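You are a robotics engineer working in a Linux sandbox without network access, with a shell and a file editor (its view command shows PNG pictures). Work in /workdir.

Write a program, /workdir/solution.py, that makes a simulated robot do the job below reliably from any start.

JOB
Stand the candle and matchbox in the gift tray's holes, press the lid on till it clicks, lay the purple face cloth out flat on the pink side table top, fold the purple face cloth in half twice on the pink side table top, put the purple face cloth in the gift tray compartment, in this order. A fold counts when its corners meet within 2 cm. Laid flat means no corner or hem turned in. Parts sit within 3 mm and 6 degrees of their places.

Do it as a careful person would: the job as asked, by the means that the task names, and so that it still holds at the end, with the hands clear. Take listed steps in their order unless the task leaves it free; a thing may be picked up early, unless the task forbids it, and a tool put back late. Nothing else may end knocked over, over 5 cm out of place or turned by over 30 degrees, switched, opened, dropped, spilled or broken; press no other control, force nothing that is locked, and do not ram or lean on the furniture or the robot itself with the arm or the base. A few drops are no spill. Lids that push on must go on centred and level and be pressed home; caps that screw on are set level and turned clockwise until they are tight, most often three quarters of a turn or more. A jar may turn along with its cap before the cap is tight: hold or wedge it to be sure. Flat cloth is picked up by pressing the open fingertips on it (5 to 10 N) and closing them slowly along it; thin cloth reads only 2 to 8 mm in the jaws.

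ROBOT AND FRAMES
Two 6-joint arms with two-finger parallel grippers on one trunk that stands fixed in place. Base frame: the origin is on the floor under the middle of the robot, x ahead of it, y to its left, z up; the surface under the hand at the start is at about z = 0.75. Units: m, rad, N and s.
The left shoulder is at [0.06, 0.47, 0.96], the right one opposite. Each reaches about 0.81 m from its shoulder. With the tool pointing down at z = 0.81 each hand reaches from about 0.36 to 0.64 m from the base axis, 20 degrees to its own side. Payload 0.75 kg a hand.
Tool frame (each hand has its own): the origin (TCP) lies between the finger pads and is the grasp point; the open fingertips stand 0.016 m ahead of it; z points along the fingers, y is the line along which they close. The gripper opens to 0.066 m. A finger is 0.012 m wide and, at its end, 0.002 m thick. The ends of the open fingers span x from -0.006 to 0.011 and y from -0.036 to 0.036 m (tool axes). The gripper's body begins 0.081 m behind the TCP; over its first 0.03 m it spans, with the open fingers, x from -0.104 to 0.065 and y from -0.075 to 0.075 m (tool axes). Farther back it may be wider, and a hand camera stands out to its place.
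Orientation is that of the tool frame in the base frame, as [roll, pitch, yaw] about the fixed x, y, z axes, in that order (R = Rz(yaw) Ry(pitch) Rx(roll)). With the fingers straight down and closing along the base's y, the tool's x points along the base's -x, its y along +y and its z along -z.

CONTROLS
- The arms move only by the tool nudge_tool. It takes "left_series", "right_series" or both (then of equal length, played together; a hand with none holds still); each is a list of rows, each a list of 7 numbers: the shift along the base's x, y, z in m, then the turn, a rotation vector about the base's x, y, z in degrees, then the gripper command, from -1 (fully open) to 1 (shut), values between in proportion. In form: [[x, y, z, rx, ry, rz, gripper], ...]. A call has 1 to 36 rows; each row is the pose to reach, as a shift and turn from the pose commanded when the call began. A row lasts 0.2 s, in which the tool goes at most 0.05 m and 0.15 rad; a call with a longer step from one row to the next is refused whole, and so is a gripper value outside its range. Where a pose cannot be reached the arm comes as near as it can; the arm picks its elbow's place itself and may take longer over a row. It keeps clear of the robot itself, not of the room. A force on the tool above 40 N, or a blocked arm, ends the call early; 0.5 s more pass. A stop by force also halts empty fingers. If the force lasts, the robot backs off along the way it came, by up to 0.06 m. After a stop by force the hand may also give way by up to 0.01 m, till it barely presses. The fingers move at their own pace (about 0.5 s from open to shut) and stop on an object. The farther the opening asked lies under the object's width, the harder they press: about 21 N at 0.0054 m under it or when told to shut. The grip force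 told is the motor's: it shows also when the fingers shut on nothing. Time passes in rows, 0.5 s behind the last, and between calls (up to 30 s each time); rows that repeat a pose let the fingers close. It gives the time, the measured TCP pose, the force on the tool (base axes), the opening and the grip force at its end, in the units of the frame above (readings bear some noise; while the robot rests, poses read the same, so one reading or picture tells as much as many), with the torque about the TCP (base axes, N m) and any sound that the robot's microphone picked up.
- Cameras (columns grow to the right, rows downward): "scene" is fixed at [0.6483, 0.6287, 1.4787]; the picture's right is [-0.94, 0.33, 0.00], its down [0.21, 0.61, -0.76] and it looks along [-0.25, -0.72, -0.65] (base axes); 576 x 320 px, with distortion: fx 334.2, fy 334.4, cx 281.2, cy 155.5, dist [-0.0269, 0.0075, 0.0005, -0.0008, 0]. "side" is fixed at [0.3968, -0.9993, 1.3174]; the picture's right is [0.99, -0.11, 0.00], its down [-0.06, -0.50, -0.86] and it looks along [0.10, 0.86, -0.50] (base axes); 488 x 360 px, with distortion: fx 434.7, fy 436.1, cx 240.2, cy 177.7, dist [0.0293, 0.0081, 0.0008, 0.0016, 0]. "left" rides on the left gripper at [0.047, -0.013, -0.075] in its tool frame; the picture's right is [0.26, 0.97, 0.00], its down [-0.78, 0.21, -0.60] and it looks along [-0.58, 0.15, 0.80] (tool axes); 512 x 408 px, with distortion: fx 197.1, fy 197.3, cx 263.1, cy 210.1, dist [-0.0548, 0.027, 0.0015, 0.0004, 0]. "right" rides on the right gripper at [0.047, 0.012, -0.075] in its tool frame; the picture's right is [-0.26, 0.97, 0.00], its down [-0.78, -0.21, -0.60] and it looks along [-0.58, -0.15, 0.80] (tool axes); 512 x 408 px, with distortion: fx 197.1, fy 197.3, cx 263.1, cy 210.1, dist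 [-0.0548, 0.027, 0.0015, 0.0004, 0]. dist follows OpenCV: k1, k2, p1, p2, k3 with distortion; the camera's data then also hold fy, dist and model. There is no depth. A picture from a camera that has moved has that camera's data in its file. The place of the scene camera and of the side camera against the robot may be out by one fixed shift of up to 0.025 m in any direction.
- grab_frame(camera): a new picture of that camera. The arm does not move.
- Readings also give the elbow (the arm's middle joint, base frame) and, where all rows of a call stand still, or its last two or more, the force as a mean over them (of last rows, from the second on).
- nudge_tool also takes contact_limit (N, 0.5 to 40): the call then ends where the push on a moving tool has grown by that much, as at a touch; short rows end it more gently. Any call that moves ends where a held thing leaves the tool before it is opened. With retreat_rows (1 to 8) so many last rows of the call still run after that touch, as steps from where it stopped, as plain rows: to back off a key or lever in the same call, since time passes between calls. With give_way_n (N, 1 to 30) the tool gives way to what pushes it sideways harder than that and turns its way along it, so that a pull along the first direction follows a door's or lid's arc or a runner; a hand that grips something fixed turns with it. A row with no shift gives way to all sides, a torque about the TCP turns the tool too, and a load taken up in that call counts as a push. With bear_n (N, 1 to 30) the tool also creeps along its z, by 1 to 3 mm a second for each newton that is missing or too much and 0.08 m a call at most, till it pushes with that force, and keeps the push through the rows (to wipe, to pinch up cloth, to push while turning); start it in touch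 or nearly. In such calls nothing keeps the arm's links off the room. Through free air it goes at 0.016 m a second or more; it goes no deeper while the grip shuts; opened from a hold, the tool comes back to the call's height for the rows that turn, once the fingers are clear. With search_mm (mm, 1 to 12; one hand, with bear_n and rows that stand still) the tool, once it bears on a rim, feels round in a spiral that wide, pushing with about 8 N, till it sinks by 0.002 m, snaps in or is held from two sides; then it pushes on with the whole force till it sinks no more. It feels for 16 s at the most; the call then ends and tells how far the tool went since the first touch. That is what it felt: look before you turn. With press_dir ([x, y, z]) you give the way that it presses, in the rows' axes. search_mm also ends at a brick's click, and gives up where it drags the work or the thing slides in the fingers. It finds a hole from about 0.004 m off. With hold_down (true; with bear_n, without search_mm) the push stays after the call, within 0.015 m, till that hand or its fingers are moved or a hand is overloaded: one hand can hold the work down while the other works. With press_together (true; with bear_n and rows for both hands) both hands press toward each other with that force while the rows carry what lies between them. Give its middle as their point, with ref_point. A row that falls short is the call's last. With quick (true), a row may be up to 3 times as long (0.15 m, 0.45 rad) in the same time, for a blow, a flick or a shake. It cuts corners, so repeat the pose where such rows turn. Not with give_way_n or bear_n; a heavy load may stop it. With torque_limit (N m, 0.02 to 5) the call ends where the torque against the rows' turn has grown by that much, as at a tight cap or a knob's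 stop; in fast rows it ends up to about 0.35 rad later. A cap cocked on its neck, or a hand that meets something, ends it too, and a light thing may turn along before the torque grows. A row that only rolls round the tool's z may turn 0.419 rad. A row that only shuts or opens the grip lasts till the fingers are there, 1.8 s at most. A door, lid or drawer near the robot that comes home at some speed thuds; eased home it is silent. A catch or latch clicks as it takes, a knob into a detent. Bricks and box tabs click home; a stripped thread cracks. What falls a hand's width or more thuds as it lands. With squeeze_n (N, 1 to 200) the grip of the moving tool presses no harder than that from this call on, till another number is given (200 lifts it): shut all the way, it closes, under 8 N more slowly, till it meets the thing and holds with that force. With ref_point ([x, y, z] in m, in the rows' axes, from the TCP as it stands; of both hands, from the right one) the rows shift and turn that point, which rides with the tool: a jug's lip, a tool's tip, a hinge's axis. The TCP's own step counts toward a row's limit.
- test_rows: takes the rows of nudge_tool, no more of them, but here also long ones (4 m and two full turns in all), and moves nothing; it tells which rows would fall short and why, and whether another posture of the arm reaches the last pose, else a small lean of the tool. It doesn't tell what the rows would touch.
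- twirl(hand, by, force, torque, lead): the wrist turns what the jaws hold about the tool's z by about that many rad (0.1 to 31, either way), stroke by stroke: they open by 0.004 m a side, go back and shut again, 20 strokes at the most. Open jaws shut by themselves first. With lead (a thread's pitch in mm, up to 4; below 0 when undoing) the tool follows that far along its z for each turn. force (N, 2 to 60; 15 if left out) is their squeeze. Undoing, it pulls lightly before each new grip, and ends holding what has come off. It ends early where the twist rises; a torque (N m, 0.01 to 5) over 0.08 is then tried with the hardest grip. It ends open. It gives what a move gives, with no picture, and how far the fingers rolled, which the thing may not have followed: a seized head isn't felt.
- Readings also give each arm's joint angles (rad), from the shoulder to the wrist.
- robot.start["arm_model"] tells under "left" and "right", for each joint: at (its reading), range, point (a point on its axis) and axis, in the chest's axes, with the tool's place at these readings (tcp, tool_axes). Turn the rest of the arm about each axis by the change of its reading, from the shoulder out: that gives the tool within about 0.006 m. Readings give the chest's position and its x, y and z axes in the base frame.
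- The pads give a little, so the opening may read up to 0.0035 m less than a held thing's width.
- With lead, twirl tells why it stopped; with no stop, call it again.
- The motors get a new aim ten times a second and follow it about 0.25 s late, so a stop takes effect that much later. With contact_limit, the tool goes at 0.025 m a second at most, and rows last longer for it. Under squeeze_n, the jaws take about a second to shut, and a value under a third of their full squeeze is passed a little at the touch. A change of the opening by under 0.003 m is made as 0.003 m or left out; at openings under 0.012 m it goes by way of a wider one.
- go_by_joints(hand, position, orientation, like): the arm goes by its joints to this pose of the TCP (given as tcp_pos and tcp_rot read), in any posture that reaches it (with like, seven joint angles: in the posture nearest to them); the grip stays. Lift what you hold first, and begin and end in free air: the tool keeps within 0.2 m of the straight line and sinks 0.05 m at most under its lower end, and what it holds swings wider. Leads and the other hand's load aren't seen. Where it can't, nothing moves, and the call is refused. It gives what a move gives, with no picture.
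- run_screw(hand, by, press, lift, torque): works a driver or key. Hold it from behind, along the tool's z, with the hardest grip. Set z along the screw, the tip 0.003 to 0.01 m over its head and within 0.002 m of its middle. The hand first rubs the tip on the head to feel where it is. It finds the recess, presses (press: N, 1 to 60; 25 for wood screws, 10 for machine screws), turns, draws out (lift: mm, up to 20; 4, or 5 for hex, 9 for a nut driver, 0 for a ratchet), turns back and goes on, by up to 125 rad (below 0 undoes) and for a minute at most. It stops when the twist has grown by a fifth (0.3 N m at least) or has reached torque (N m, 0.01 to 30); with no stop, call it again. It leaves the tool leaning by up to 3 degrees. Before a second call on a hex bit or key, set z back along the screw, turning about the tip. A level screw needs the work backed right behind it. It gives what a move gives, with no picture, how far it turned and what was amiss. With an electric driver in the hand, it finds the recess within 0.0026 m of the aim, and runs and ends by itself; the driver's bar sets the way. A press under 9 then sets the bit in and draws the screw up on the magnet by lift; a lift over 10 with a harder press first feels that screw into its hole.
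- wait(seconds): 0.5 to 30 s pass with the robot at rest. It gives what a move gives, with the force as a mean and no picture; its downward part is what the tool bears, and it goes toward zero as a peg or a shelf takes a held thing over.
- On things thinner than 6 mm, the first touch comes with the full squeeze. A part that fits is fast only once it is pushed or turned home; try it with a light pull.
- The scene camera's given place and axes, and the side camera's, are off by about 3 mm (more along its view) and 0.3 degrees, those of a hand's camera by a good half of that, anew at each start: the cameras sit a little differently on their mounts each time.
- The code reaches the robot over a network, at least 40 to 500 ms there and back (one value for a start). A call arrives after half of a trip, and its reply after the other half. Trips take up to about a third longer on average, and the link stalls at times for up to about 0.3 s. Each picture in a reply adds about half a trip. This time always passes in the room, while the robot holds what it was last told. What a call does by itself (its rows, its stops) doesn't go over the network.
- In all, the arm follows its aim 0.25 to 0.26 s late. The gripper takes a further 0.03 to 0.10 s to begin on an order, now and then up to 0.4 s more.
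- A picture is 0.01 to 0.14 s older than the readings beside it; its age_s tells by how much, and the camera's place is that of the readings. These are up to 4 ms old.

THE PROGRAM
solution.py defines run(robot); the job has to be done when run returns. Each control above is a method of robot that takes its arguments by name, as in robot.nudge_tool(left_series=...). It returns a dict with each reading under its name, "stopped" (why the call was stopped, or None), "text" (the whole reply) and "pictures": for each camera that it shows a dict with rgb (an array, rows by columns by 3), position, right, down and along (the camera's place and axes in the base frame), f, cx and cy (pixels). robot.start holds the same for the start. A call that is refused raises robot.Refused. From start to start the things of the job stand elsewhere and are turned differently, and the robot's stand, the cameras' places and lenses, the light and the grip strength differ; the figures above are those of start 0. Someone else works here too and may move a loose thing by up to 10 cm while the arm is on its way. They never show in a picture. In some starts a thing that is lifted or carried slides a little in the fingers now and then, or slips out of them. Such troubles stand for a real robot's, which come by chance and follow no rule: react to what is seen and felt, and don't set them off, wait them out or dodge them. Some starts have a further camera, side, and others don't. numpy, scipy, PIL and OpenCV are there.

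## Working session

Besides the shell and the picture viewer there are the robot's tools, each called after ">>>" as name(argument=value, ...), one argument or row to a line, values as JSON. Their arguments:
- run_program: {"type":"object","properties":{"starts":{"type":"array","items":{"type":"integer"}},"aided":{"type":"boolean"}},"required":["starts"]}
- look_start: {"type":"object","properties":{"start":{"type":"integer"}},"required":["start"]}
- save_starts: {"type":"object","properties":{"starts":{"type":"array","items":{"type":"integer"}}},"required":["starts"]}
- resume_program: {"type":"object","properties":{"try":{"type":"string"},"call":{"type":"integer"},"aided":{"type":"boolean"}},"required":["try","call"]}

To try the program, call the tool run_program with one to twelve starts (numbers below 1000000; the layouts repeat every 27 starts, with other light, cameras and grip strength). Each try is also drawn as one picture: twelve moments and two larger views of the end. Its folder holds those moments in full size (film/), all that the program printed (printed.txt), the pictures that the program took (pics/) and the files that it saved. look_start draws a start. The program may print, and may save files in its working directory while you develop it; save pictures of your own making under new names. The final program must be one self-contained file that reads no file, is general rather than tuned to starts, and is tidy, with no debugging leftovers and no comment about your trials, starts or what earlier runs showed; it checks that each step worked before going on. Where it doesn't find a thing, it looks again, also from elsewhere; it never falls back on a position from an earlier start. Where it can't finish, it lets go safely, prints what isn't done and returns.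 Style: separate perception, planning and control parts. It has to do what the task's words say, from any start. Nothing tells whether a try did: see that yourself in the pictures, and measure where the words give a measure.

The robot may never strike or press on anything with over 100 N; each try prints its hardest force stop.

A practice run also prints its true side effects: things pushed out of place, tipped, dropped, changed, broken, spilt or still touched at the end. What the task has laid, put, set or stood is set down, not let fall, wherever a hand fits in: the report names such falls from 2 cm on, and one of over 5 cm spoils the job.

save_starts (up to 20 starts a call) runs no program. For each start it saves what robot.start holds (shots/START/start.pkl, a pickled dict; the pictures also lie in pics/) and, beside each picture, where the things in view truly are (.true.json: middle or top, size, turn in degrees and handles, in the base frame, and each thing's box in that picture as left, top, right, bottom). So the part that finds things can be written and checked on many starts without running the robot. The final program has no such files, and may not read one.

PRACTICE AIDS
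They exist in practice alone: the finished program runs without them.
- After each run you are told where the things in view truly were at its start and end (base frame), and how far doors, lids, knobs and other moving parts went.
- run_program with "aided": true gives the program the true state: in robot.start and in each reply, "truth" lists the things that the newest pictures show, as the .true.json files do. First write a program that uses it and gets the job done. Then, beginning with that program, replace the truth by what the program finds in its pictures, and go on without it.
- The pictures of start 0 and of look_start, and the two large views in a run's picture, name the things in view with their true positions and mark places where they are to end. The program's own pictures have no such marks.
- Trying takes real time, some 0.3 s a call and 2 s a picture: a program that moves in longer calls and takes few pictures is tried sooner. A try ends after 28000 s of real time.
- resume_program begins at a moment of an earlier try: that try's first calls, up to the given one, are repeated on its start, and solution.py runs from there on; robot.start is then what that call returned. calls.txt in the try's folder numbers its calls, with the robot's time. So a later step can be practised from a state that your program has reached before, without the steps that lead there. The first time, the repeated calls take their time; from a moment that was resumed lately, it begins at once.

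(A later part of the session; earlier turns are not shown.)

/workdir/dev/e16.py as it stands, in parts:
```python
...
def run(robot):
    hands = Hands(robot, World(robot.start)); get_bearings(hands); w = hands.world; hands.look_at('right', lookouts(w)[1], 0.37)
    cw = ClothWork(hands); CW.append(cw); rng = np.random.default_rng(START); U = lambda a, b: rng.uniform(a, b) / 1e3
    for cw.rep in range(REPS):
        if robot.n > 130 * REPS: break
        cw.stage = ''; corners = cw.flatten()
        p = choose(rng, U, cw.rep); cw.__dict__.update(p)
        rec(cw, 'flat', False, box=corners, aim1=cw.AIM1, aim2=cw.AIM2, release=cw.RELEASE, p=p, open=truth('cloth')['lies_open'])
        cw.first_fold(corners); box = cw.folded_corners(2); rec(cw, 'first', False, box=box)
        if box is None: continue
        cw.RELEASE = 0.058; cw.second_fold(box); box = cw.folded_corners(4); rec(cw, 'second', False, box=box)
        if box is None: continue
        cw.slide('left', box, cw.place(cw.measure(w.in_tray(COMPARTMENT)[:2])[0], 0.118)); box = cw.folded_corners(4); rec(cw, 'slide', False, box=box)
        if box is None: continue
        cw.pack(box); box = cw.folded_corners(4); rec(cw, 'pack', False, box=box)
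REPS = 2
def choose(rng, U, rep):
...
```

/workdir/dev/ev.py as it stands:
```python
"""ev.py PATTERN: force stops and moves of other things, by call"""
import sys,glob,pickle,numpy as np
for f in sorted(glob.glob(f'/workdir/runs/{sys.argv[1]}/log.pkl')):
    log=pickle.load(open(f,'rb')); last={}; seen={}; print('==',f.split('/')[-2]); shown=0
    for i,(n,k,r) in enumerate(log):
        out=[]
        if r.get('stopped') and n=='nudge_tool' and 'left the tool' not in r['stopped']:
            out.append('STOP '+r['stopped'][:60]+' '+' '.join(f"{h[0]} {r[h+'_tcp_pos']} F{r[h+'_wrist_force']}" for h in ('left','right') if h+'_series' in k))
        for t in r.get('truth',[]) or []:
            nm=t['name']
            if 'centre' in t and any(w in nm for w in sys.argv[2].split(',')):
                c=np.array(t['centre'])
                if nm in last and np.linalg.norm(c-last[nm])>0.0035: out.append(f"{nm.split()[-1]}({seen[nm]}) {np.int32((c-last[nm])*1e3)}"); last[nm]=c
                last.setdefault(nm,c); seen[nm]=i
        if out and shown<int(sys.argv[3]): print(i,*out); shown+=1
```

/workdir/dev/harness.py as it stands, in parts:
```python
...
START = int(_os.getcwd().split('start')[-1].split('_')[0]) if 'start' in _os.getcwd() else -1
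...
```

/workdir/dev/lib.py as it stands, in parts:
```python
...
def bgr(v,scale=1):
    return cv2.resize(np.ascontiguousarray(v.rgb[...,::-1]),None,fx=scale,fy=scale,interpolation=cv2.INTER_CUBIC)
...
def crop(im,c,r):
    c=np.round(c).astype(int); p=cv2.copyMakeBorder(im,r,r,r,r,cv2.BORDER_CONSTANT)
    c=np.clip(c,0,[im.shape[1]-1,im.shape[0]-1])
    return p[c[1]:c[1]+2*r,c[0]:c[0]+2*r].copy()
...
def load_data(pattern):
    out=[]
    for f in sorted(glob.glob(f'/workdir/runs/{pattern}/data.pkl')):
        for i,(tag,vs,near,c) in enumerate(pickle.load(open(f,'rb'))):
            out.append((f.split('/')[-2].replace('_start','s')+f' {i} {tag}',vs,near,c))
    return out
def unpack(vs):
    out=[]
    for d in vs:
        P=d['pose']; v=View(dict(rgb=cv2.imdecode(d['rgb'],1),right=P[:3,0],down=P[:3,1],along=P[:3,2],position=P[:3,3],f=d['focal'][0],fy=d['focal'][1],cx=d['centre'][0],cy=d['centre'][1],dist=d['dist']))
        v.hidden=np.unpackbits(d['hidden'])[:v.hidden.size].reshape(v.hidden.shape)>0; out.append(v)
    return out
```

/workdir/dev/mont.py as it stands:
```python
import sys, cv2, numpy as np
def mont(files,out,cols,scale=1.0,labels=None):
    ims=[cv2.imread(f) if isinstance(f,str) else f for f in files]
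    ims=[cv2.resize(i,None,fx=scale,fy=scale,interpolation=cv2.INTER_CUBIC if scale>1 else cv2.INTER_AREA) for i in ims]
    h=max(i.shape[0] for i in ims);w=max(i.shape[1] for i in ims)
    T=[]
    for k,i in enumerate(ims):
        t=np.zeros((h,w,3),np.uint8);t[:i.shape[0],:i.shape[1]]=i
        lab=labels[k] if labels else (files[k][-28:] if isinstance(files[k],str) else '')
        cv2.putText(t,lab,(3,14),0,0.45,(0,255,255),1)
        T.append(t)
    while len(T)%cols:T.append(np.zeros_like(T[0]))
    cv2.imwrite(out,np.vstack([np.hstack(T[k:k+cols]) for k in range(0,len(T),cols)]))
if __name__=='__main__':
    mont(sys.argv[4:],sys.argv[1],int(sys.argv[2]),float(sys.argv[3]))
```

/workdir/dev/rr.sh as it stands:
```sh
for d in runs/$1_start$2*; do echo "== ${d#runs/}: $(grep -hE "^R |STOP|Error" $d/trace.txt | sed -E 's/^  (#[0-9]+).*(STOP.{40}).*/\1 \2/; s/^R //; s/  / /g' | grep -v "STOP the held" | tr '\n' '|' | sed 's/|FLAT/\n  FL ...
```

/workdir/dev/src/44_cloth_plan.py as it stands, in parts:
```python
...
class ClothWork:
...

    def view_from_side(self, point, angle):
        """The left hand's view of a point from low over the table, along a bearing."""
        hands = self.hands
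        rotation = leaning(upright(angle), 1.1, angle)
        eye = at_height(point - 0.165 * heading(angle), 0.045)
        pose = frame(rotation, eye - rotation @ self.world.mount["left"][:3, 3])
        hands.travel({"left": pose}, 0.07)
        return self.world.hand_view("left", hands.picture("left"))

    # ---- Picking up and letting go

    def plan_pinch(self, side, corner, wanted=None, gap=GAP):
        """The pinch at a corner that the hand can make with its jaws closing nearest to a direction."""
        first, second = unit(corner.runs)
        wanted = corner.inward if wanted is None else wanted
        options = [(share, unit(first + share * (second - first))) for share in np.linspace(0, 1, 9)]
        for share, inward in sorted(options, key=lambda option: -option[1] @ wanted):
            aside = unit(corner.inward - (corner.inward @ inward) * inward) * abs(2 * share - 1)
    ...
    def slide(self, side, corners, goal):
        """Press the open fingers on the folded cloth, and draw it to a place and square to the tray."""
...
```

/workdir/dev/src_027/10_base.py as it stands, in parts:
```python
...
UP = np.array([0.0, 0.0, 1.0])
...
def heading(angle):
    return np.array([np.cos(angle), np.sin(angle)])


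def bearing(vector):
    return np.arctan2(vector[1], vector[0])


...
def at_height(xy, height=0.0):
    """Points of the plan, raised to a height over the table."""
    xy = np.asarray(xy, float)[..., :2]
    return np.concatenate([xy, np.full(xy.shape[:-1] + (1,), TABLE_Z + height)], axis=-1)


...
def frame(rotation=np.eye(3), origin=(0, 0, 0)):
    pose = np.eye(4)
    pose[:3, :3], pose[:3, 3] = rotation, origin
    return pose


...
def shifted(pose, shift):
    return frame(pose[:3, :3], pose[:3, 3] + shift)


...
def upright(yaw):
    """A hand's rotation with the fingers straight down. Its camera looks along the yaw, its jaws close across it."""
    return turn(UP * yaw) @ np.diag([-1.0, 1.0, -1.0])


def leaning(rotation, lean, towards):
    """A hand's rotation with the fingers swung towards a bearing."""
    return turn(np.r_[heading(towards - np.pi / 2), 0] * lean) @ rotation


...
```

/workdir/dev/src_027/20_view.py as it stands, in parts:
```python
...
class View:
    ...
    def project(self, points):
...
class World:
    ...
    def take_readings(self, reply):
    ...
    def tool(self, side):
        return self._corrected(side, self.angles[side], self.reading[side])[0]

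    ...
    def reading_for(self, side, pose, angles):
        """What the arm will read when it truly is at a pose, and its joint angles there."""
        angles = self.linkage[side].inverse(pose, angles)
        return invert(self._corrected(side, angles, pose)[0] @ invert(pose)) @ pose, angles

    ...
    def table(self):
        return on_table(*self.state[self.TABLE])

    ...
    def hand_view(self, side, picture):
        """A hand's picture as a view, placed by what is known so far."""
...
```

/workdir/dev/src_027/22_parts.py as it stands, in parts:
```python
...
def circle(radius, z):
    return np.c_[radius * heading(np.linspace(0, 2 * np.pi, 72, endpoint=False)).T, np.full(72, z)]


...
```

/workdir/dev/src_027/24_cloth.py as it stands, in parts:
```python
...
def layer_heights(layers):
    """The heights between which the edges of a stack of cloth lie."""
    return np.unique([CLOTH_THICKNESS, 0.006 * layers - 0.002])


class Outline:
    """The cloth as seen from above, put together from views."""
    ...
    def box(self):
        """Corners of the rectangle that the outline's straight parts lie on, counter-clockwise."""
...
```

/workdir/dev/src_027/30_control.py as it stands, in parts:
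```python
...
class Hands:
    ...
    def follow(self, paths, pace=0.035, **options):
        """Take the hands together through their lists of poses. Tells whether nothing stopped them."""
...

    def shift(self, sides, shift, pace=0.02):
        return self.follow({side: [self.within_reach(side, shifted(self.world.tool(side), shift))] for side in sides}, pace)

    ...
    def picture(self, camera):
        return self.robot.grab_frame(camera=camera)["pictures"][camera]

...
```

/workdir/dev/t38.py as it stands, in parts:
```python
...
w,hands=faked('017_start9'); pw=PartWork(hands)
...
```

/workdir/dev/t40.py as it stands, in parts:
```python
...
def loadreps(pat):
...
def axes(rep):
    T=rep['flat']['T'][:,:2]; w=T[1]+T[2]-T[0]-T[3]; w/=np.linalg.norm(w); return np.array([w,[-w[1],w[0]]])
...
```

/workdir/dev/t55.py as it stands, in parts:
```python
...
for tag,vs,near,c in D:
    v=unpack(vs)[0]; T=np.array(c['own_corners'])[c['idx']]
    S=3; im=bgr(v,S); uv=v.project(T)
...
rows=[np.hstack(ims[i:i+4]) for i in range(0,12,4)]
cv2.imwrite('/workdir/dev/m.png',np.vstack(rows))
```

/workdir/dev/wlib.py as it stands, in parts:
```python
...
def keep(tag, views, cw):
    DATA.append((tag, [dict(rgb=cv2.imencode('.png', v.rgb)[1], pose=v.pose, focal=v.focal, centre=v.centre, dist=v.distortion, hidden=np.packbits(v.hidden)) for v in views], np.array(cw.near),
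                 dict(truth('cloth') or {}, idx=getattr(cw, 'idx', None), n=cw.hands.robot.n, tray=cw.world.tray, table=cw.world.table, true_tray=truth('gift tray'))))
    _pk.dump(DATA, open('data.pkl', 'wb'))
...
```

```bash
cd /workdir; python3 - <<'E'
p='dev/src/44_cloth_plan.py'; s=open(p).read()
a=s.index("    def view_from_side"); b=s.index("    # ---- Picking up and letting go")
s=s[:a]+'''    def views_from_side(self, point, angles):
        """The left hand's views of a point from low over the table, along several bearings."""
        hands, world, views = self.hands, self.world, []
        rotations = [leaning(upright(angle), 1.1, angle) for angle in angles]
        poses = [frame(rotation, at_height(point - 0.165 * heading(angle), 0.045) - rotation @ world.mount["left"][:3, 3])
                 for rotation, angle in zip(rotations, angles)]
        before = world.tool("left"), world.angles["left"]
        hands.swing("left", shifted(poses[0], UP * 0.12), np.array([0.2, 0.5, 2.2, 0, -0.9, 0]))
        for pose in poses:
            hands.follow({"left": [pose]}, 0.025)
            views.append(world.hand_view("left", hands.picture("left")))
        hands.shift(["left"], UP * 0.12)
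        hands.swing("left", *before)
        return views

'''+s[b:]
open(p,'w').write(s)
p='dev/src/30_control.py'; s=open(p).read()
s=s.replace('''    def shift(self, sides''','''    def swing(self, side, pose, angles):
        """Go by the joints to a pose in free air, in the posture nearest to some angles."""
        reading, angles = self.world.reading_for(side, pose, angles)
        self.world.take_readings(self.robot.go_by_joints(
            hand=side, position=reading[:3, 3].tolist(), orientation=Rotation.from_matrix(reading[:3, :3]).as_euler("xyz").tolist(),
            like=np.insert(angles, 2, 0).tolist()))
        self.lag[side] = np.zeros(6)

    def shift(self, sides''')
open(p,'w').write(s)
E
python3 - <<'E'
s=open('/workdir/dev/e16.py').read()
s=s.replace("""        if box is None: continue
        cw.slide(""","""        if box is None: continue
        keep('%d side' % cw.rep, cw.views_from_side(box[2], np.radians([-22, -45, -68]) + bearing(w.table[:, 0])), cw)
        cw.slide(""")
s=s[:s.index('REPS = 2')]+'''REPS = 1
def choose(rng, U, rep):
    return dict(RELEASE=0.052, PACK_DEPTH=rng.choice([0.052, 0.058]), PACK_STEP=0.012, PACK_PIN=bool((rep + START) % 2))
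'''
open('/workdir/dev/e17.py','w').write(s)
E
cat dev/t38.py | head -40; cat dev/fake.py | head -60; python3 dev/build.py dev/wlib.py dev/e17.py
```

```text
exec(open('/workdir/dev/lib.py').read())
src=open('/workdir/dev/fake.py').read().replace("exec(open('/workdir/dev/xlib.py').read()); exec(open('/workdir/dev/ylib.py').read())","exec(open('/workdir/dev/xlib.py').read())")
exec(src); exec(open('/workdir/dev/wlib.py').read()); keep=lambda *a:None
w,hands=faked('017_start9'); pw=PartWork(hands)
for so in FITS:
    t=truth(so.name); pw.poses[so]=so.resting(t['centre'][:2],turn(UP*np.radians(t['yaw'])))
Sighting.track=lambda s,p,*a:p; Sighting.in_jaws=lambda s,p,*a:p; note=lambda *a:None
View.tray_match=1; P=dict(pw.poses); pw.take_stock(); pw.poses=P; pw.find=lambda so:pw.poses[so]
for so,wd in ((CANDLE,0.055),(MATCHBOX,0.014),(LID,0.056)):
    hands.robot.width=wd; print(pw.pick_up(so),hands.robot.n); pw.put_in(so); print(pw.is_seated(so),hands.robot.n,hands.robot.short)
hands.robot.width=0.004; cw=ClothWork(hands); next(cw.find()); print(cw.near); o=cw.survey()
c=np.array([cw.place(*p) for p in ((0.025,0.04),(0.3,0.04),(0.3,0.31),(0.025,0.31))]); cw.idx=[0,1,2,3]; print(cw.has_room(c)); cw.first_fold(c); cw.folded_corners(2)
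c=np.array([cw.place(*p) for p in ((0.16,0.04),(0.3,0.04),(0.3,0.31),(0.16,0.31))]); cw.second_fold(c)
c=np.array([cw.place(*p) for p in ((0.16,0.17),(0.3,0.17),(0.3,0.31),(0.16,0.31))]); cw.slide('left',c,cw.place(0.14,0.118)); c=c-c.mean(0)+cw.place(0.14,0.118); print(hands.robot.n); cw.pack(c); print(hands.robot.n); withdraw(hands); print(hands.robot.short)
"""A kinematic stand-in, to catch exceptions offline: exec after lib.py."""
exec(open('/workdir/dev/xlib.py').read()); exec(open('/workdir/dev/ylib.py').read())
import pickle as _pk
_TRUTH={}
note=print
def truth(word): return next((t for n,t in _TRUTH.items() if word in n and 'compartment' not in n),None)
keep=snap=lambda *a:None
class Fake:
    class Refused(Exception): pass
    def __init__(s,w,log,width=0.004): s.w,s.start,s.n,s.width=w,log[0][2],0,width; s.r=dict(s.start); s.short=[]; s._sync()
    def _sync(s):
        for h in SIDES:
            s.r[h+'_tcp_pos']=s.w.reading[h][:3,3]; s.r[h+'_tcp_rot']=Rotation.from_matrix(s.w.reading[h][:3,:3]).as_euler('xyz'); q=np.zeros(7); q[s.w.linkage[h].real]=s.w.angles[h]; s.r[h+'_joint angles']=q
    def nudge_tool(s,**kw):
        s.n+=1; s._sync(); s.r=dict(s.r,stopped=None,text='')
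        for h in SIDES:
            if h+'_series' in kw:
                rows=np.array(kw[h+'_series']); assert 1<=len(rows)<=36
                d=np.diff(np.r_[np.zeros((1,7)),rows],axis=0); assert np.linalg.norm(d[:,:3],axis=1).max()<=0.05
                L=s.w.linkage[h]; q=s.w.angles[h]
                for r in rows:
                    P=twisted(s.w.reading[h],np.r_[r[:3],np.radians(r[3:6])]); q=L.inverse(P,q); e=np.linalg.norm(twist_between(L.forward(q)[0],P))
                    if e>0.012: s.short.append((s.n,h,round(e,3)))
                s.r[h+'_tcp_pos']=P[:3,3]; s.r[h+'_tcp_rot']=Rotation.from_matrix(P[:3,:3]).as_euler('xyz'); Q=np.zeros(7); Q[L.real]=q; s.r[h+'_joint angles']=Q
                s.r[h+'_width']=max((1-rows[-1,6])/2*0.066,s.width)
        return s.r
    def grab_frame(s,camera):
        s.n+=1; p=dict(s.start['pictures'][camera])
        if camera in SIDES:
            P=s.w.reading[camera]@s.w.told_mount[camera]; p.update(right=P[:3,0],down=P[:3,1],along=P[:3,2],position=P[:3,3])
        return dict(s.r,pictures={camera:p})
def faked(run):
    log=load(run); rp=Replay(log); _TRUTH.update(rp.truth)
    for _,_,r in log[:12]:
        for t in r.get('truth',[]) or []: _TRUTH[t['name']]=t
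    w,hands=startup(rp); hands.robot=Fake(w,log); w.register=lambda *a,**k:None
    return w,hands
2119 lines
```

>>> run_program(
  starts=[54,58,59,65],
  aided=true,
)

```text
start 54: the program ran to its end; ended at 173 s after 114 calls; force stops 0; side effects: none; picture: runs/028_start54/film.png
truly, at the start (base frame, m): lavender tin candle middle [0.584, -0.228, 0.776], turned -41.0 degrees; teal matchbox middle [0.33, -0.478, 0.768], turned 66.0 degrees; gold tin lid middle [0.432, -0.414, 0.758], turned -152.0 degrees; purple face cloth middle [0.615, -0.498, 0.77], its own corners [[0.635, -0.425, 0.756], [0.559, -0.487, 0.753], [0.598, -0.641, 0.753], [0.712, -0.435, 0.754]], 36% lying open; pink side table top top [0.533, -0.058, 0.75], turned -90.0 degrees; gift tray compartment top [0.412, -0.141, 0.755], turned -90.0 degrees; wooden gift tray middle [0.412, -0.18, 0.762], turned -90.0 degrees; toy frog middle [0.702, 0.053, 0.814], turned -104.0 degrees; toy mouse middle [0.708, 0.104, 0.803], turned -104.0 degrees; toy duck middle [0.71, 0.138, 0.792], turned -98.0 degrees; toy crab middle [0.698, 0.176, 0.797], turned -98.0 degrees; toy owl middle [0.762, 0.051, 0.846], turned -104.0 degrees; toy pig middle [0.761, 0.099, 0.847], turned -104.0 degrees; toy lamb middle [0.698, 0.212, 0.796], turned -98.0 degrees; clear display stand middle [0.734, 0.126, 0.783], turned -90.0 degrees; pink bauble middle [0.655, 0.28, 0.785], turned -90.0 degrees
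truly, at the end (base frame, m): lavender tin candle middle [0.584, -0.228, 0.776], turned -41.0 degrees; teal matchbox middle [0.33, -0.478, 0.768], turned 66.0 degrees; gold tin lid middle [0.432, -0.414, 0.758], turned -152.0 degrees; purple face cloth middle [0.406, -0.134, 0.769], its own corners [[0.473, -0.068, 0.77], [0.466, -0.07, 0.764], [0.469, -0.063, 0.76], [0.476, -0.079, 0.778]], 27% lying open; pink side table top top [0.533, -0.058, 0.75], turned -90.0 degrees; gift tray compartment top [0.412, -0.141, 0.755], turned -90.0 degrees; small film bag middle [0.493, 0.506, 0.752]; pink glass bead middle [0.444, 0.567, 0.757], turned -50.0 degrees; snow globe middle [0.669, 0.475, 0.894], turned -90.0 degrees; steel tweezers middle [0.318, 0.592, 0.754], turned 1.0 degrees; white thread spool middle [0.646, 0.402, 0.778], turned -90.0 degrees; tweezers leaf middle [0.305, 0.601, 0.755], turned to -0.0 degrees (shut 6.0, open 0.0); boxed eraser middle [0.656, 0.356, 0.782], turned -94.0 degrees; wooden gift tray middle [0.412, -0.18, 0.762], turned -90.0 degrees; clear craft case lid middle [0.681, 0.341, 0.82], turned to -0.0 degrees (shut 0.0, open 170.0); pink bauble middle [0.655, 0.28, 0.785], turned -90.0 degrees
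truly, parts that move: clear craft case lid turns from 0 (shut) to 170 (open) degrees: -0 at the start, -0 to -0 on the way, -0 at the end; upper organiser drawer slides from 0 (shut) to 62 (open) mm: 0 at the start, 0 to 0 on the way, 0 at the end; pale pink case lid turns from 0 (shut) to 170 (open) degrees: 0 at the start, 0 to 0 on the way, 0 at the end; bright pink case lid turns from 0 (shut) to 170 (open) degrees: 0 at the start, 0 to 0 on the way, 0 at the end; pink table drawer slides from 0 (shut) to 210 (open) mm: 0 at the start, 0 to 0 on the way, 0 at the end; tweezers leaf turns from 6 (shut) to 0 (open) degrees: -0 at the start, -0 to -0 on the way, -0 at the end; lower organiser drawer slides from 0 (shut) to 62 (open) mm: 0 at the start, 0 to 0 on the way, 0 at the end
calls 114 real 342

start 58: the program ran to its end; ended at 173 s after 117 calls; force stops 0; side effects: none; picture: runs/028_start58/film.png
truly, at the start (base frame, m): lavender tin candle middle [0.646, -0.11, 0.776], turned 77.0 degrees; teal matchbox middle [0.366, -0.434, 0.768], turned -150.0 degrees; gold tin lid middle [0.599, -0.24, 0.758], turned -166.0 degrees; purple face cloth middle [0.55, -0.515, 0.772], its own corners [[0.561, -0.436, 0.757], [0.497, -0.514, 0.753], [0.554, -0.656, 0.753], [0.638, -0.444, 0.755]], 33% lying open; pink side table top top [0.533, -0.058, 0.75], turned -90.0 degrees; gift tray compartment top [0.412, -0.141, 0.755], turned -90.0 degrees; wooden gift tray middle [0.412, -0.18, 0.762], turned -90.0 degrees; toy frog middle [0.702, 0.053, 0.814], turned -104.0 degrees; toy mouse middle [0.708, 0.104, 0.803], turned -104.0 degrees; toy duck middle [0.71, 0.138, 0.792], turned -98.0 degrees; toy crab middle [0.698, 0.176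, 0.797], turned -98.0 degrees; toy owl middle [0.762, 0.051, 0.846], turned -104.0 degrees; toy lamb middle [0.698, 0.212, 0.796], turned -98.0 degrees; toy pig middle [0.761, 0.099, 0.847], turned -104.0 degrees; clear display stand middle [0.734, 0.126, 0.783], turned -90.0 degrees; pink bauble middle [0.655, 0.28, 0.785], turned -90.0 degrees
truly, at the end (base frame, m): lavender tin candle middle [0.646, -0.11, 0.776], turned 77.0 degrees; teal matchbox middle [0.366, -0.434, 0.768], turned -150.0 degrees; gold tin lid middle [0.599, -0.24, 0.758], turned -166.0 degrees; purple face cloth middle [0.405, -0.134, 0.769], its own corners [[0.48, -0.075, 0.769], [0.469, -0.073, 0.764], [0.471, -0.07, 0.758], [0.472, -0.076, 0.782]], 25% lying open; pink side table top top [0.533, -0.058, 0.75], turned -90.0 degrees; gift tray compartment top [0.412, -0.141, 0.755], turned -90.0 degrees; small film bag middle [0.493, 0.506, 0.752]; pink glass bead middle [0.444, 0.567, 0.757], turned -50.0 degrees; snow globe middle [0.669, 0.475, 0.894], turned -90.0 degrees; wooden gift tray middle [0.412, -0.18, 0.762], turned -90.0 degrees; white thread spool middle [0.646, 0.402, 0.778], turned -90.0 degrees; boxed eraser middle [0.656, 0.356, 0.782], turned -94.0 degrees; clear craft case lid middle [0.681, 0.341, 0.82], turned to -0.0 degrees (shut 0.0, open 170.0); pink bauble middle [0.655, 0.28, 0.785], turned -90.0 degrees; teal mini stamp middle [0.663, 0.399, 0.782], turned -90.0 degrees; upper organiser drawer middle [0.666, 0.477, 0.816], slid to 0.0 (shut 0.0, open 0.062)
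truly, parts that move: clear craft case lid turns from 0 (shut) to 170 (open) degrees: -0 at the start, -0 to -0 on the way, -0 at the end; bright pink case lid turns from 0 (shut) to 170 (open) degrees: 0 at the start, 0 to 0 on the way, 0 at the end; pale pink case lid turns from 0 (shut) to 170 (open) degrees: 0 at the start, 0 to 0 on the way, 0 at the end; pink table drawer slides from 0 (shut) to 210 (open) mm: 0 at the start, 0 to 0 on the way, 0 at the end; tweezers leaf turns from 6 (shut) to 0 (open) degrees: -0 at the start, -0 to -0 on the way, -0 at the end; upper organiser drawer slides from 0 (shut) to 62 (open) mm: 0 at the start, 0 to 0 on the way, 0 at the end; lower organiser drawer slides from 0 (shut) to 62 (open) mm: 0 at the start, 0 to 0 on the way, 0 at the end
calls 117 real 362

start 59: the program ran to its end; ended at 220 s after 144 calls; force stops 0; side effects: none; picture: runs/028_start59/film.png
truly, at the start (base frame, m): lavender tin candle middle [0.611, -0.149, 0.776], turned -18.0 degrees; teal matchbox middle [0.462, -0.452, 0.768], turned -38.0 degrees; gold tin lid middle [0.596, -0.263, 0.758], turned -99.0 degrees; purple face cloth middle [0.589, -0.503, 0.773], its own corners [[0.588, -0.426, 0.753], [0.544, -0.511, 0.753], [0.623, -0.64, 0.753], [0.658, -0.42, 0.754]], 32% lying open; pink side table top top [0.533, -0.058, 0.75], turned -90.0 degrees; gift tray compartment top [0.412, -0.141, 0.755], turned -90.0 degrees; wooden gift tray middle [0.412, -0.18, 0.762], turned -90.0 degrees; toy frog middle [0.702, 0.053, 0.814], turned -104.0 degrees; toy mouse middle [0.708, 0.104, 0.803], turned -104.0 degrees; toy crab middle [0.698, 0.176, 0.797], turned -98.0 degrees; toy duck middle [0.71, 0.138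, 0.792], turned -98.0 degrees; toy owl middle [0.762, 0.051, 0.846], turned -104.0 degrees; toy lamb middle [0.698, 0.212, 0.796], turned -98.0 degrees; toy pig middle [0.761, 0.099, 0.847], turned -104.0 degrees; clear display stand middle [0.734, 0.126, 0.783], turned -90.0 degrees; pink bauble middle [0.655, 0.28, 0.785], turned -90.0 degrees
truly, at the end (base frame, m): lavender tin candle middle [0.611, -0.149, 0.776], turned -18.0 degrees; teal matchbox middle [0.462, -0.452, 0.768], turned -38.0 degrees; gold tin lid middle [0.596, -0.263, 0.758], turned -99.0 degrees; purple face cloth middle [0.409, -0.14, 0.768], its own corners [[0.48, -0.078, 0.771], [0.474, -0.064, 0.764], [0.468, -0.08, 0.763], [0.472, -0.081, 0.758]], 28% lying open; pink side table top top [0.533, -0.058, 0.75], turned -90.0 degrees; gift tray compartment top [0.412, -0.141, 0.755], turned -90.0 degrees; small film bag middle [0.494, 0.506, 0.752]; pink glass bead middle [0.444, 0.567, 0.757], turned -50.0 degrees; steel tweezers middle [0.318, 0.592, 0.754], turned 1.0 degrees; snow globe middle [0.67, 0.475, 0.894], turned -90.0 degrees; tweezers leaf middle [0.305, 0.6, 0.755], turned to -0.0 degrees (shut 6.0, open 0.0); white thread spool middle [0.647, 0.402, 0.778], turned -90.0 degrees; boxed eraser middle [0.656, 0.356, 0.782], turned -94.0 degrees; wooden gift tray middle [0.412, -0.18, 0.762], turned -90.0 degrees; clear craft case lid middle [0.681, 0.341, 0.82], turned to -0.0 degrees (shut 0.0, open 170.0); pink bauble middle [0.655, 0.28, 0.785], turned -90.0 degrees
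truly, parts that move: tweezers leaf turns from 6 (shut) to 0 (open) degrees: -0 at the start, -0 to -0 on the way, -0 at the end; clear craft case lid turns from 0 (shut) to 170 (open) degrees: -0 at the start, -0 to -0 on the way, -0 at the end; upper organiser drawer slides from 0 (shut) to 62 (open) mm: 0 at the start, 0 to 0 on the way, 0 at the end; bright pink case lid turns from 0 (shut) to 170 (open) degrees: 0 at the start, 0 to 0 on the way, 0 at the end; pink table drawer slides from 0 (shut) to 210 (open) mm: 0 at the start, 0 to 0 on the way, 0 at the end; pale pink case lid turns from 0 (shut) to 170 (open) degrees: 0 at the start, 0 to 0 on the way, 0 at the end; lower organiser drawer slides from 0 (shut) to 62 (open) mm: 0 at the start, 0 to 0 on the way, 0 at the end
calls 144 real 440

start 65: the program ran to its end; ended at 197 s after 121 calls; force stops 0; side effects: none; picture: runs/028_start65/film.png
truly, at the start (base frame, m): lavender tin candle middle [0.619, -0.122, 0.776], turned 81.0 degrees; teal matchbox middle [0.317, -0.469, 0.768], turned -46.0 degrees; gold tin lid middle [0.604, -0.251, 0.758], turned -112.0 degrees; purple face cloth middle [0.502, -0.498, 0.771], its own corners [[0.516, -0.424, 0.755], [0.446, -0.495, 0.753], [0.494, -0.639, 0.753], [0.592, -0.428, 0.754]], 34% lying open; pink side table top top [0.483, -0.058, 0.75], turned -90.0 degrees; gift tray compartment top [0.362, -0.141, 0.755], turned -90.0 degrees; wooden gift tray middle [0.362, -0.18, 0.762], turned -90.0 degrees; toy frog middle [0.652, 0.053, 0.814], turned -104.0 degrees; toy mouse middle [0.658, 0.104, 0.803], turned -104.0 degrees; toy duck middle [0.66, 0.138, 0.792], turned -98.0 degrees; toy crab middle [0.648, 0.176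, 0.797], turned -98.0 degrees; toy owl middle [0.712, 0.051, 0.846], turned -104.0 degrees
truly, at the end (base frame, m): lavender tin candle middle [0.619, -0.122, 0.776], turned 81.0 degrees; teal matchbox middle [0.317, -0.469, 0.768], turned -46.0 degrees; gold tin lid middle [0.604, -0.251, 0.758], turned -112.0 degrees; purple face cloth middle [0.362, -0.137, 0.768], its own corners [[0.422, -0.057, 0.758], [0.427, -0.082, 0.764], [0.426, -0.08, 0.758], [0.417, -0.061, 0.775]], 27% lying open; pink side table top top [0.483, -0.058, 0.75], turned -90.0 degrees; gift tray compartment top [0.362, -0.141, 0.755], turned -90.0 degrees; small film bag middle [0.444, 0.506, 0.752]; steel tweezers middle [0.268, 0.592, 0.754], turned 1.0 degrees; snow globe middle [0.624, 0.475, 0.894], turned -91.0 degrees; tweezers leaf middle [0.255, 0.6, 0.755], turned to -0.0 degrees (shut 6.0, open 0.0); wooden gift tray middle [0.362, -0.18, 0.762], turned -90.0 degrees; white thread spool middle [0.6, 0.402, 0.778], turned -91.0 degrees; boxed eraser middle [0.609, 0.356, 0.782], turned -95.0 degrees; clear craft case lid middle [0.634, 0.341, 0.82], turned to -0.0 degrees (shut 0.0, open 170.0); pink bauble middle [0.607, 0.28, 0.785], turned -91.0 degrees; teal mini stamp middle [0.617, 0.399, 0.782], turned -91.0 degrees
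truly, parts that move: clear craft case lid turns from 0 (shut) to 170 (open) degrees: -0 at the start, -0 to -0 on the way, -0 at the end; upper organiser drawer slides from 0 (shut) to 62 (open) mm: 0 at the start, 0 to 0 on the way, 0 at the end; pale pink case lid turns from 0 (shut) to 170 (open) degrees: 0 at the start, 0 to 0 on the way, 0 at the end; bright pink case lid turns from 0 (shut) to 170 (open) degrees: 0 at the start, 0 to 0 on the way, 0 at the end; lower organiser drawer slides from 0 (shut) to 62 (open) mm: 0 at the start, 0 to 0 on the way, 0 at the end; tweezers leaf turns from 6 (shut) to 0 (open) degrees: -0 at the start, -0 to -0 on the way, -0 at the end
calls 121 real 406
```

```bash
cd /workdir; sh dev/rr.sh 028; python3 dev/ev.py '028*' 'gift tray,bauble,frog,globe' 2; cat > dev/t59.py <<'E'
exec(open('/workdir/dev/lib.py').read())
D=[d for d in load_data(sys.argv[1]) if d[0].endswith('side')]
rows=[]
for tag,vs,near,c in D[int(sys.argv[2]):int(sys.argv[2])+4]:
    T=np.array(c['own_corners'])[c['idx']]; ims=[]
    for v in unpack(vs):
        S=4; im=bgr(v,S); uv=v.project(T); mid=v.project(T.mean(0))
        for k,p in enumerate(uv):
            q=tuple(np.int32((p+0.5)*S)); cv2.circle(im,q,2,(0,255,255),-1); cv2.putText(im,str(k),(q[0]+4,q[1]-4),0,0.4,(0,255,255),1)
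        im=crop(im,(mid+0.5)*S,200)[60:340][::-1,::-1].copy(); cv2.putText(im,tag[4:10]+' d=%.2f h=%.3f'%(np.linalg.norm(v.pose[:3,3]-T.mean(0)),v.pose[2,3]-0.75),(3,14),0,0.5,(255,255,255),1); ims.append(im)
    rows.append(np.hstack(ims))
cv2.imwrite('/workdir/dev/m.png',np.vstack(rows))
E
python3 dev/t59.py '028*' 0
```

```text
== 028_start54: FLAT 47 1.0 [8,45,281,324]|first [-5,9] [-4,-4]|second 13|slide 13|w True [11.2]|pack 17|
== 028_start58: FLAT 47 1.0 [15,45,284,324]|first [1,11] [-4,-1]|second 12|slide 11|w True [11.1]|pack NO 11|
== 028_start59: FLAT 71 1.0 [12,42,285,317]|first [1,10] [-4,1]|second 16|slide 14|w True [12.7]|pack 17|
== 028_start65: FLAT 48 1.0 [30,75,332,315]|first [-5,20] [1,3]|second 24|slide 24|w True [9.1]|pack 25|
== 028_start54
== 028_start58
== 028_start59
== 028_start65
96 bauble(95) [ 2 -4  1]
97 globe(96) [4 0 0] bauble(96) [ 0  4 -1]
```

View /workdir/dev/m.png

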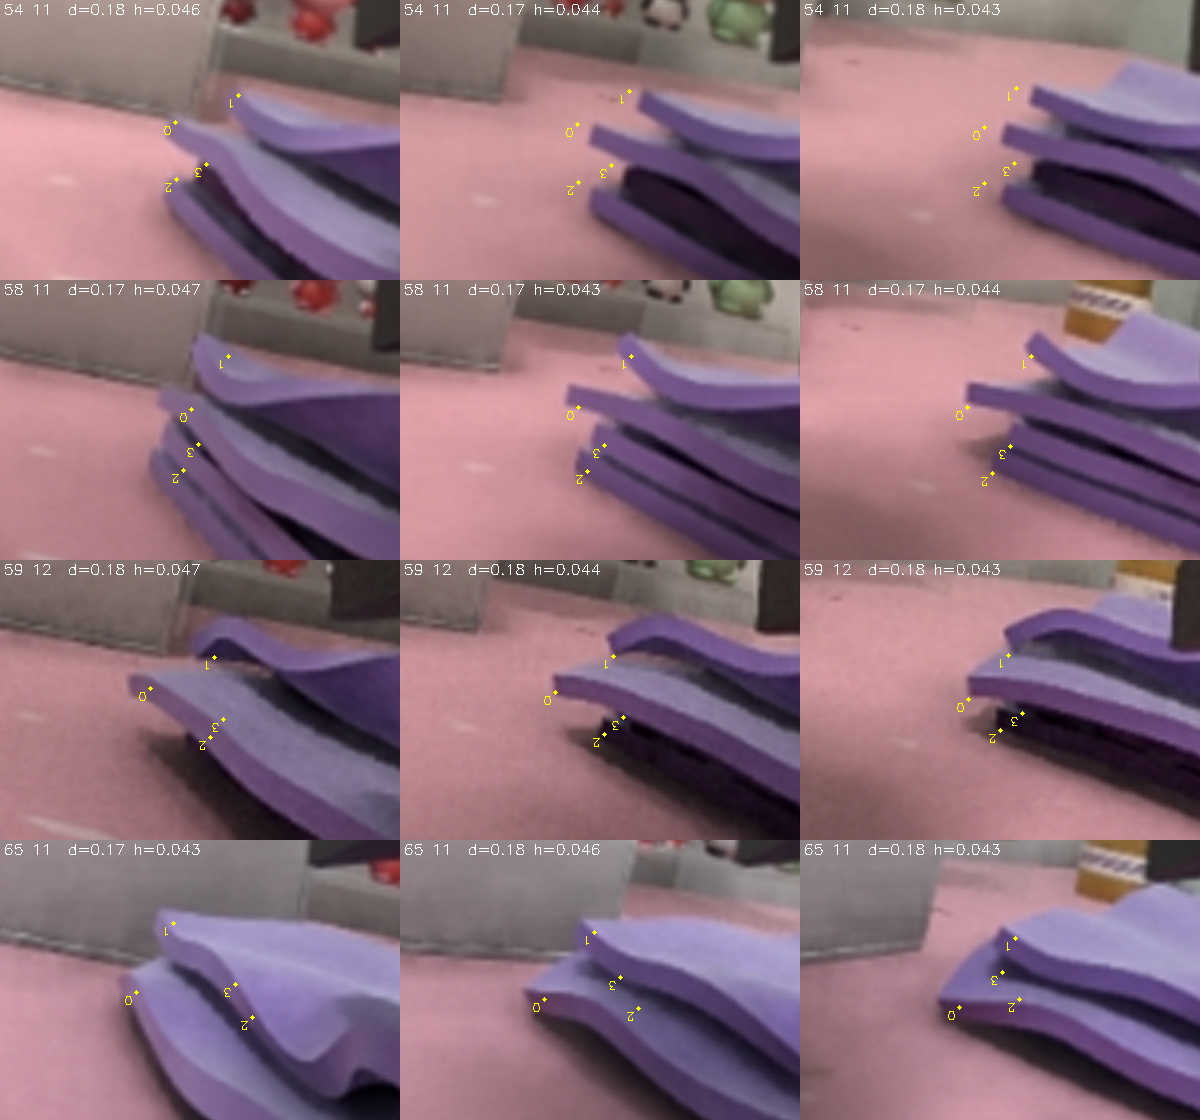

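```bash
cd /workdir; grep -n -A1 -E "^  #(8[6-9]|9[0-9]|10[0-3]) " runs/028_start65/trace.txt | cut -c1-260 | grep -v '^--' | awk '!s[$0]++' | head -40; grep SURVEY runs/028_start58/trace.txt runs/027_start57/trace.txt | cut -c1-200
```

```text
99:  #86 t138.1 l n1 [0. 0. 0.] g-0.76 -> [0.4818, 0.281, 0.7817] F[4.5, -3.2, 1.4] w0.0577 0.4   
100:  #87 t139.6 l n4 [ 3.4 -1.8 79.2] g-0.76 -> [0.4819, 0.2862, 0.8521] F[-1.2, -0.5, -2.4] w0.0577 0.0   
101:  #88 t141.9 l n8 [-12.4 -69.1 225.7] g-1.00 -> [0.4778, 0.2176, 1.0875] F[-8.4, 5.9, -5.6] w0.0655 0.0 | r n8 [ 4.3  0.7 19.3] g-0.58 -> [0.3266, -0.2154, 0.9699] F[-0.7, -0.1, -2.1] w0.0525 0.1   
102:  #89 grab_frame {'camera': 'left'}
103-SURVEY 4 1 0.28 0.788 [328,347,328,326,324,323,320,346] [145,137,146,132] 6.5
105:  #90 go_by_joints {'hand': 'left', 'position': [0.4902256609374527, 0.341003825659276, 0.9201365916514057], 'orientation': [3.074650524369608, 1.0748581327205882, 2.6609233320862766], 'like': [0.2021972122808381, 0.09389898052773342, 0.0, 2.39249451211456
106:  #91 t147.7 l n5 [   2.6    1.2 -113.9] g-1.00 -> [0.4856, 0.3412, 0.7987] F[-2.8, 1.2, 1.9] w0.0655 0.1   
107:  #92 grab_frame {'camera': 'left'}
108:  #93 t149.5 l n4 [23.4 23.2 -0.5] g-1.00 -> [0.5101, 0.3648, 0.7991] F[-3.5, -0.5, 2.3] w0.0655 0.1   
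109:  #94 grab_frame {'camera': 'left'}
110:  #95 t151.2 l n4 [29.  15.7 -2.8] g-1.00 -> [0.5389, 0.3794, 0.7964] F[-7.6, -0.6, 4.9] w0.0655 0.0   
111:  #96 grab_frame {'camera': 'left'}
112:  #97 t153.6 l n7 [  4.5   1.3 133.4] g-1.00 -> [0.5447, 0.3816, 0.9159] F[-1.1, -0.4, -3.0] w0.0655 0.0   
113:  #98 go_by_joints {'hand': 'left', 'position': [0.4778705322269915, 0.218143814132356, 1.0876459230363944], 'orientation': [3.1213831915722343, -0.030485465363054853, 2.5902781704662976], 'like': [0.5358958432469259, 0.5703392220086998, 0.0, 0.63246647706
114:  #99 t160.5 l n9 [  -0.1   25.4 -266.2] g-1.00 -> [0.476, 0.243, 0.8192] F[0.8, -0.2, 1.7] w0.0655 0.1 | r n9 [ -6.1  -2.2 -24. ] g-0.58 -> [0.3234, -0.2154, 0.9581] F[1.3, 0.0, 2.8] w0.0525 0.1   
115:  #100 t162.4 l n6 [  5.1  -0.2 -38.3] g-1.00 -> [0.4816, 0.2434, 0.7814] F[0.8, 0.3, 4.4] w0.0658 0.1   
116:  #101 t163.9 l n4 [0. 0. 0.] g-1.00 -> [0.4817, 0.2433, 0.7798] F[-0.8, -0.4, 5.2] w0.0658 0.3 {'bear_n': 3, 'press_dir': [0, 0, -1]}  
117:  #102 t168.2 l n18 [-115.8 -166.3    0. ] g-1.00 -> [0.37, 0.0856, 0.7798] F[-2.0, 6.0, 5.4] w0.0655 0.1 {'bear_n': 3, 'press_dir': [0, 0, -1]}  
118:  #103 t169.7 l n4 [ 2.6 -2.6 79.5] g-1.00 -> [0.3665, 0.0828, 0.8423] F[-0.6, 0.8, -3.6] w0.0655 0.0   
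119-  #104 t171.9 l n8 [-18.9  11.1 234.8] g-1.00 -> [0.3548, 0.0874, 1.0893] F[-5.5, 7.1, -5.4] w0.0655 0.0 | r n8 [ 7.4  0.1 22.2] g-0.58 -> [0.3253, -0.2158, 0.9681] F[-0.3, -0.3, -2.5] w0.0525 0.1   
runs/028_start58/trace.txt:SURVEY 1 1 0.33 0.808 [289,-400,225,-478,281,-620,366,-408] [237,85,181,173] 19.9
runs/028_start58/trace.txt:SURVEY 1 2 0.31 0.794 [98,175,97,208,137,268,284,65] [297,195,69,156] 32.9
runs/028_start58/trace.txt:SURVEY 1 2 1.0 0.763 [17,42,16,318,289,315,289,43] [277,275,276,275] 6.1
runs/028_start58/trace.txt:SURVEY 2 1 0.51 0.774 [290,60,282,317,286,318,289,49] [281,138,265,134] 6.0
runs/028_start58/trace.txt:SURVEY 4 1 0.27 0.793 [292,321,280,323,282,324,281,320] [138,138,131,140] 7.4
runs/028_start58/trace.txt:SURVEY 4 1 0.26 0.791 [217,184,206,186,207,187,207,183] [136,139,131,139] 5.7
runs/028_start58/trace.txt:SURVEY 4 1 0.25 0.792 [208,-39,198,-37,200,-34,200,-40] [128,135,125,139] 3.8
runs/027_start57/trace.txt:SURVEY 1 1 0.33 0.809 [330,-369,308,-467,428,-569,398,-344] [230,91,177,161] 16.1
runs/027_start57/trace.txt:SURVEY 1 2 0.36 0.799 [60,195,43,250,150,284,286,72] [344,136,133,174] 32.4
runs/027_start57/trace.txt:SURVEY 1 2 1.0 0.759 [12,46,19,323,288,314,289,46] [276,276,273,274] 4.6
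runs/027_start57/trace.txt:SURVEY 2 1 0.51 0.785 [293,64,287,309,293,313,287,46] [281,139,264,136] 9.4
runs/027_start57/trace.txt:SURVEY 4 1 0.26 0.788 [307,304,294,313,298,317,297,311] [133,141,128,137] 5.6
runs/027_start57/trace.txt:SURVEY 4 1 0.25 0.788 [218,184,204,193,208,197,207,190] [132,139,128,137] 5.5
runs/027_start57/trace.txt:SURVEY 4 1 0.24 0.791 [219,-40,204,-32,209,-30,210,-34] [129,137,123,137] 5.0
runs/027_start57/trace.txt:SURVEY 1 1 0.24 0.791 [219,-40,204,-32,209,-30,210,-34] [137,146,130,145] 5.4
runs/027_start57/trace.txt:SURVEY 1 1 0.23 0.801 [191,224,227,243,234,258,173,205] [98,129,188,124] 19.6
runs/027_start57/trace.txt:SURVEY 1 1 0.42 0.784 [29,69,110,264,168,313,29,96] [293,155,201,124] 18.5
runs/027_start57/trace.txt:SURVEY 1 2 1.0 0.762 [31,6,5,282,282,301,305,29] [277,276,276,275] 4.5
runs/027_start57/trace.txt:SURVEY 2 1 0.51 0.781 [311,45,276,298,284,302,311,30] [282,138,267,136] 6.3
runs/027_start57/trace.txt:SURVEY 4 1 0.51 0.781 [311,45,276,298,284,302,311,30] [273,133,259,131] 5.0
```

```bash
cd /workdir; cat > dev/t60.py <<'E'
import sys; sys.path.insert(0,'/workdir/dev')
from t40 import *
np.set_printoptions(precision=2)
reps=[r for p in ('027*','028*') for r in loadreps(p) if 'pack' in r]
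def P(r,tag): p=r[tag]['T'][:,:2]@axes(r).T*1e3; return p-p[2]
S=np.array([P(r,'second') for r in reps]); 
for r,s in zip(reps,S):
    f=r['flat']; s[:2,1]-=f['aim2'][0]*1e3-11.5; s[0,1]+=f['aim1'][0,1]*1e3-7; s[0,0]-=f['aim1'][0,0]*1e3-6; s[3]-=f['aim1'][1]*1e3-[9,1]
print('mean',S.mean(0).ravel(),'sd',S.std(0).ravel())
rng=np.random.default_rng(0); N=200000
def sp(p): return np.linalg.norm(p[:,:,None]-p[:,None],axis=-1).max((-1,-2))
X=S.reshape(len(S),-1); Z=rng.multivariate_normal(np.zeros(8),np.cov(X.T)*0.8+0.2*np.diag(X.var(0)),N)*np.sqrt(8/rng.chisquare(10,N))[:,None]
pk=rng.normal(size=(N,4,2))*[[2,2.3],[2.5,2.3],[1,1],[1.7,2.3]]+[[1,-1.4],[4.7,-3],[0,0],[1.1,-1]]
for b0,b1 in (((0,0),(0,0)),((-2,0),(-2,0)),((-2,-3),(-2,0)),((-2,2),(-2,3)),((0,4),(0,6))):
    Y=Z.reshape(N,4,2)+S.mean(0)+[b0,b1,(0,0),(0,0)]; ok=(sp(Y)<20)&(sp(Y+pk)<20); ok2=sp(Y+pk)<20
    n=lambda s=2.5: rng.normal(size=(N,2))*s
    o=Y.max(1)+n(); c1=Y[:,1]+n(); c0=Y[:,0]+n(); z=np.zeros((N,2)); nm=lambda v:np.linalg.norm(v,axis=1)
    stats=dict(over=nm(np.maximum(o,0)), over_c1=sp(np.stack([o,c1,z],1)), c0c1=sp(np.stack([c0,c1,z],1)),all=sp(np.stack([c0,c1,z,Y[:,3]+n()],1)))
    print(b0,b1,'open loop %.3f (end only %.3f)'%(ok.mean(),ok2.mean()),' | '.join(k+' '+' '.join('%.3f'%ok[v<np.quantile(v,q)].mean() for q in (0.8,0.65,0.5)) for k,v in stats.items()))
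E
python3 dev/t60.py
```

```text
mean [ 0.14  6.11 -2.23 -0.54  0.    0.   -0.24  0.18] sd [6.46 8.97 4.33 8.12 0.   0.   3.86 2.74]
(0, 0) (0, 0) open loop 0.721 (end only 0.749) over 0.824 0.847 0.859 | over_c1 0.851 0.901 0.927 | c0c1 0.860 0.919 0.952 | all 0.861 0.921 0.955
(-2, 0) (-2, 0) open loop 0.720 (end only 0.751) over 0.821 0.844 0.854 | over_c1 0.848 0.897 0.923 | c0c1 0.860 0.920 0.954 | all 0.860 0.921 0.955
(-2, -3) (-2, 0) open loop 0.776 (end only 0.804) over 0.854 0.866 0.870 | over_c1 0.889 0.920 0.935 | c0c1 0.906 0.949 0.970 | all 0.908 0.952 0.973
(-2, 2) (-2, 3) open loop 0.708 (end only 0.747) over 0.831 0.865 0.879 | over_c1 0.843 0.897 0.923 | c0c1 0.853 0.918 0.953 | all 0.853 0.920 0.956
(0, 4) (0, 6) open loop 0.673 (end only 0.717) over 0.813 0.869 0.893 | over_c1 0.817 0.885 0.919 | c0c1 0.821 0.901 0.944 | all 0.820 0.903 0.948
```

```bash
cd /workdir; cat > dev/t61.py <<'E'
exec(open('/workdir/dev/lib.py').read())
D=load_data('027*')+load_data('028*'); prev=None; R=[]
for tag,vs,near,c in D:
    k=tag.split()[-1]
    if k not in ('survey2','survey4'): continue
    T=np.array(c['own_corners'])[c['idx']]; A=c['table'][:2,:2]; V=unpack(vs)
    o=Outline(V,near,layer_heights(int(k[-1])))
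    if not o.area: continue
    def sup(o,P):
        p=o.points[np.linalg.norm(o.points-P,axis=1)<0.035]@A
        return p.max(0) if len(p) else np.zeros(2)
    if k=='survey2':
        ref=o.box(); ref=ref[np.argmax((ref@A).sum(1))]; prev=(sup(o,ref),ref,T); continue
    if prev is None: continue
    if np.linalg.norm(T[0,:2]-T[2,:2])<0.05:
        b=o.box(); b=b[np.argmax((b@A).sum(1))]
        true=((T[:,:2]@A).max(0)-(T[2:,:2]@A).max(0))*1e3
        R.append(np.r_[true,(sup(o,prev[1])-prev[0])*1e3,(b-prev[1])@A*1e3]); print(tag[:10],R[-1].round(0),'c2 moved',((T[2]-prev[2][2])*1e3).round(0))
    prev=None
R=np.array(R); print((R[:,2:4]-R[:,:2]).mean(0),(R[:,2:4]-R[:,:2]).std(0),(R[:,4:]-R[:,:2]).mean(0),(R[:,4:]-R[:,:2]).std(0))
E
python3 dev/t61.py
```

```text
027s54 11  [ 1.  5.  1. 12. -2. 18.] c2 moved [-3.  9.  0.]
027s54 27  [0. 0. 5. 1. 3. 1.] c2 moved [6. 2. 0.]
027s55 10  [ 5.  2.  7. 20. 10. 24.] c2 moved [ 6. 20. -2.]
027s55 31  [ 2.  4.  9. 14.  8. 18.] c2 moved [ 5. 11.  0.]
027s56 11  [ 2.  2.  3.  9.  2. 13.] c2 moved [ 1.  9. -6.]
027s56 29  [ 0. 10. -2. 15. -9. 17.] c2 moved [-2.  3.  0.]
027s57 10  [ 9.  0. 12.  2.  9.  2.] c2 moved [5. 4. 0.]
027s58 11  [ 7.  2.  1.  9.  1. 12.] c2 moved [-2.  8. -6.]
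027s58 27  [ 1.  0. -4.  4. -4.  6.] c2 moved [-5.  6.  0.]
027s59 11  [0. 0. 5. 0. 4. 3.] c2 moved [ 3.  5. -1.]
027s59 26  [ 5.  0. -0.  6. -4. 10.] c2 moved [-5.  7.  0.]
027s65 12  [ 8.  9.  4. 19.  6. 22.] c2 moved [-4. 10. -2.]
028s54 10  [ 2.  2.  3.  9. -0. 12.] c2 moved [-4.  5. -2.]
028s58 10  [10.  0.  3.  5.  3.  6.] c2 moved [-4.  6. -4.]
028s59 11  [ 3. 14.  1. 17. -2. 21.] c2 moved [-6.  8.  0.]
028s65 10  [ 0. 21. -5. 28.  1. 33.] c2 moved [-3. 12. -2.]
[-0.77  6.14] [4.37 4.16] [-1.9   9.13] [4.62 5.14]
```

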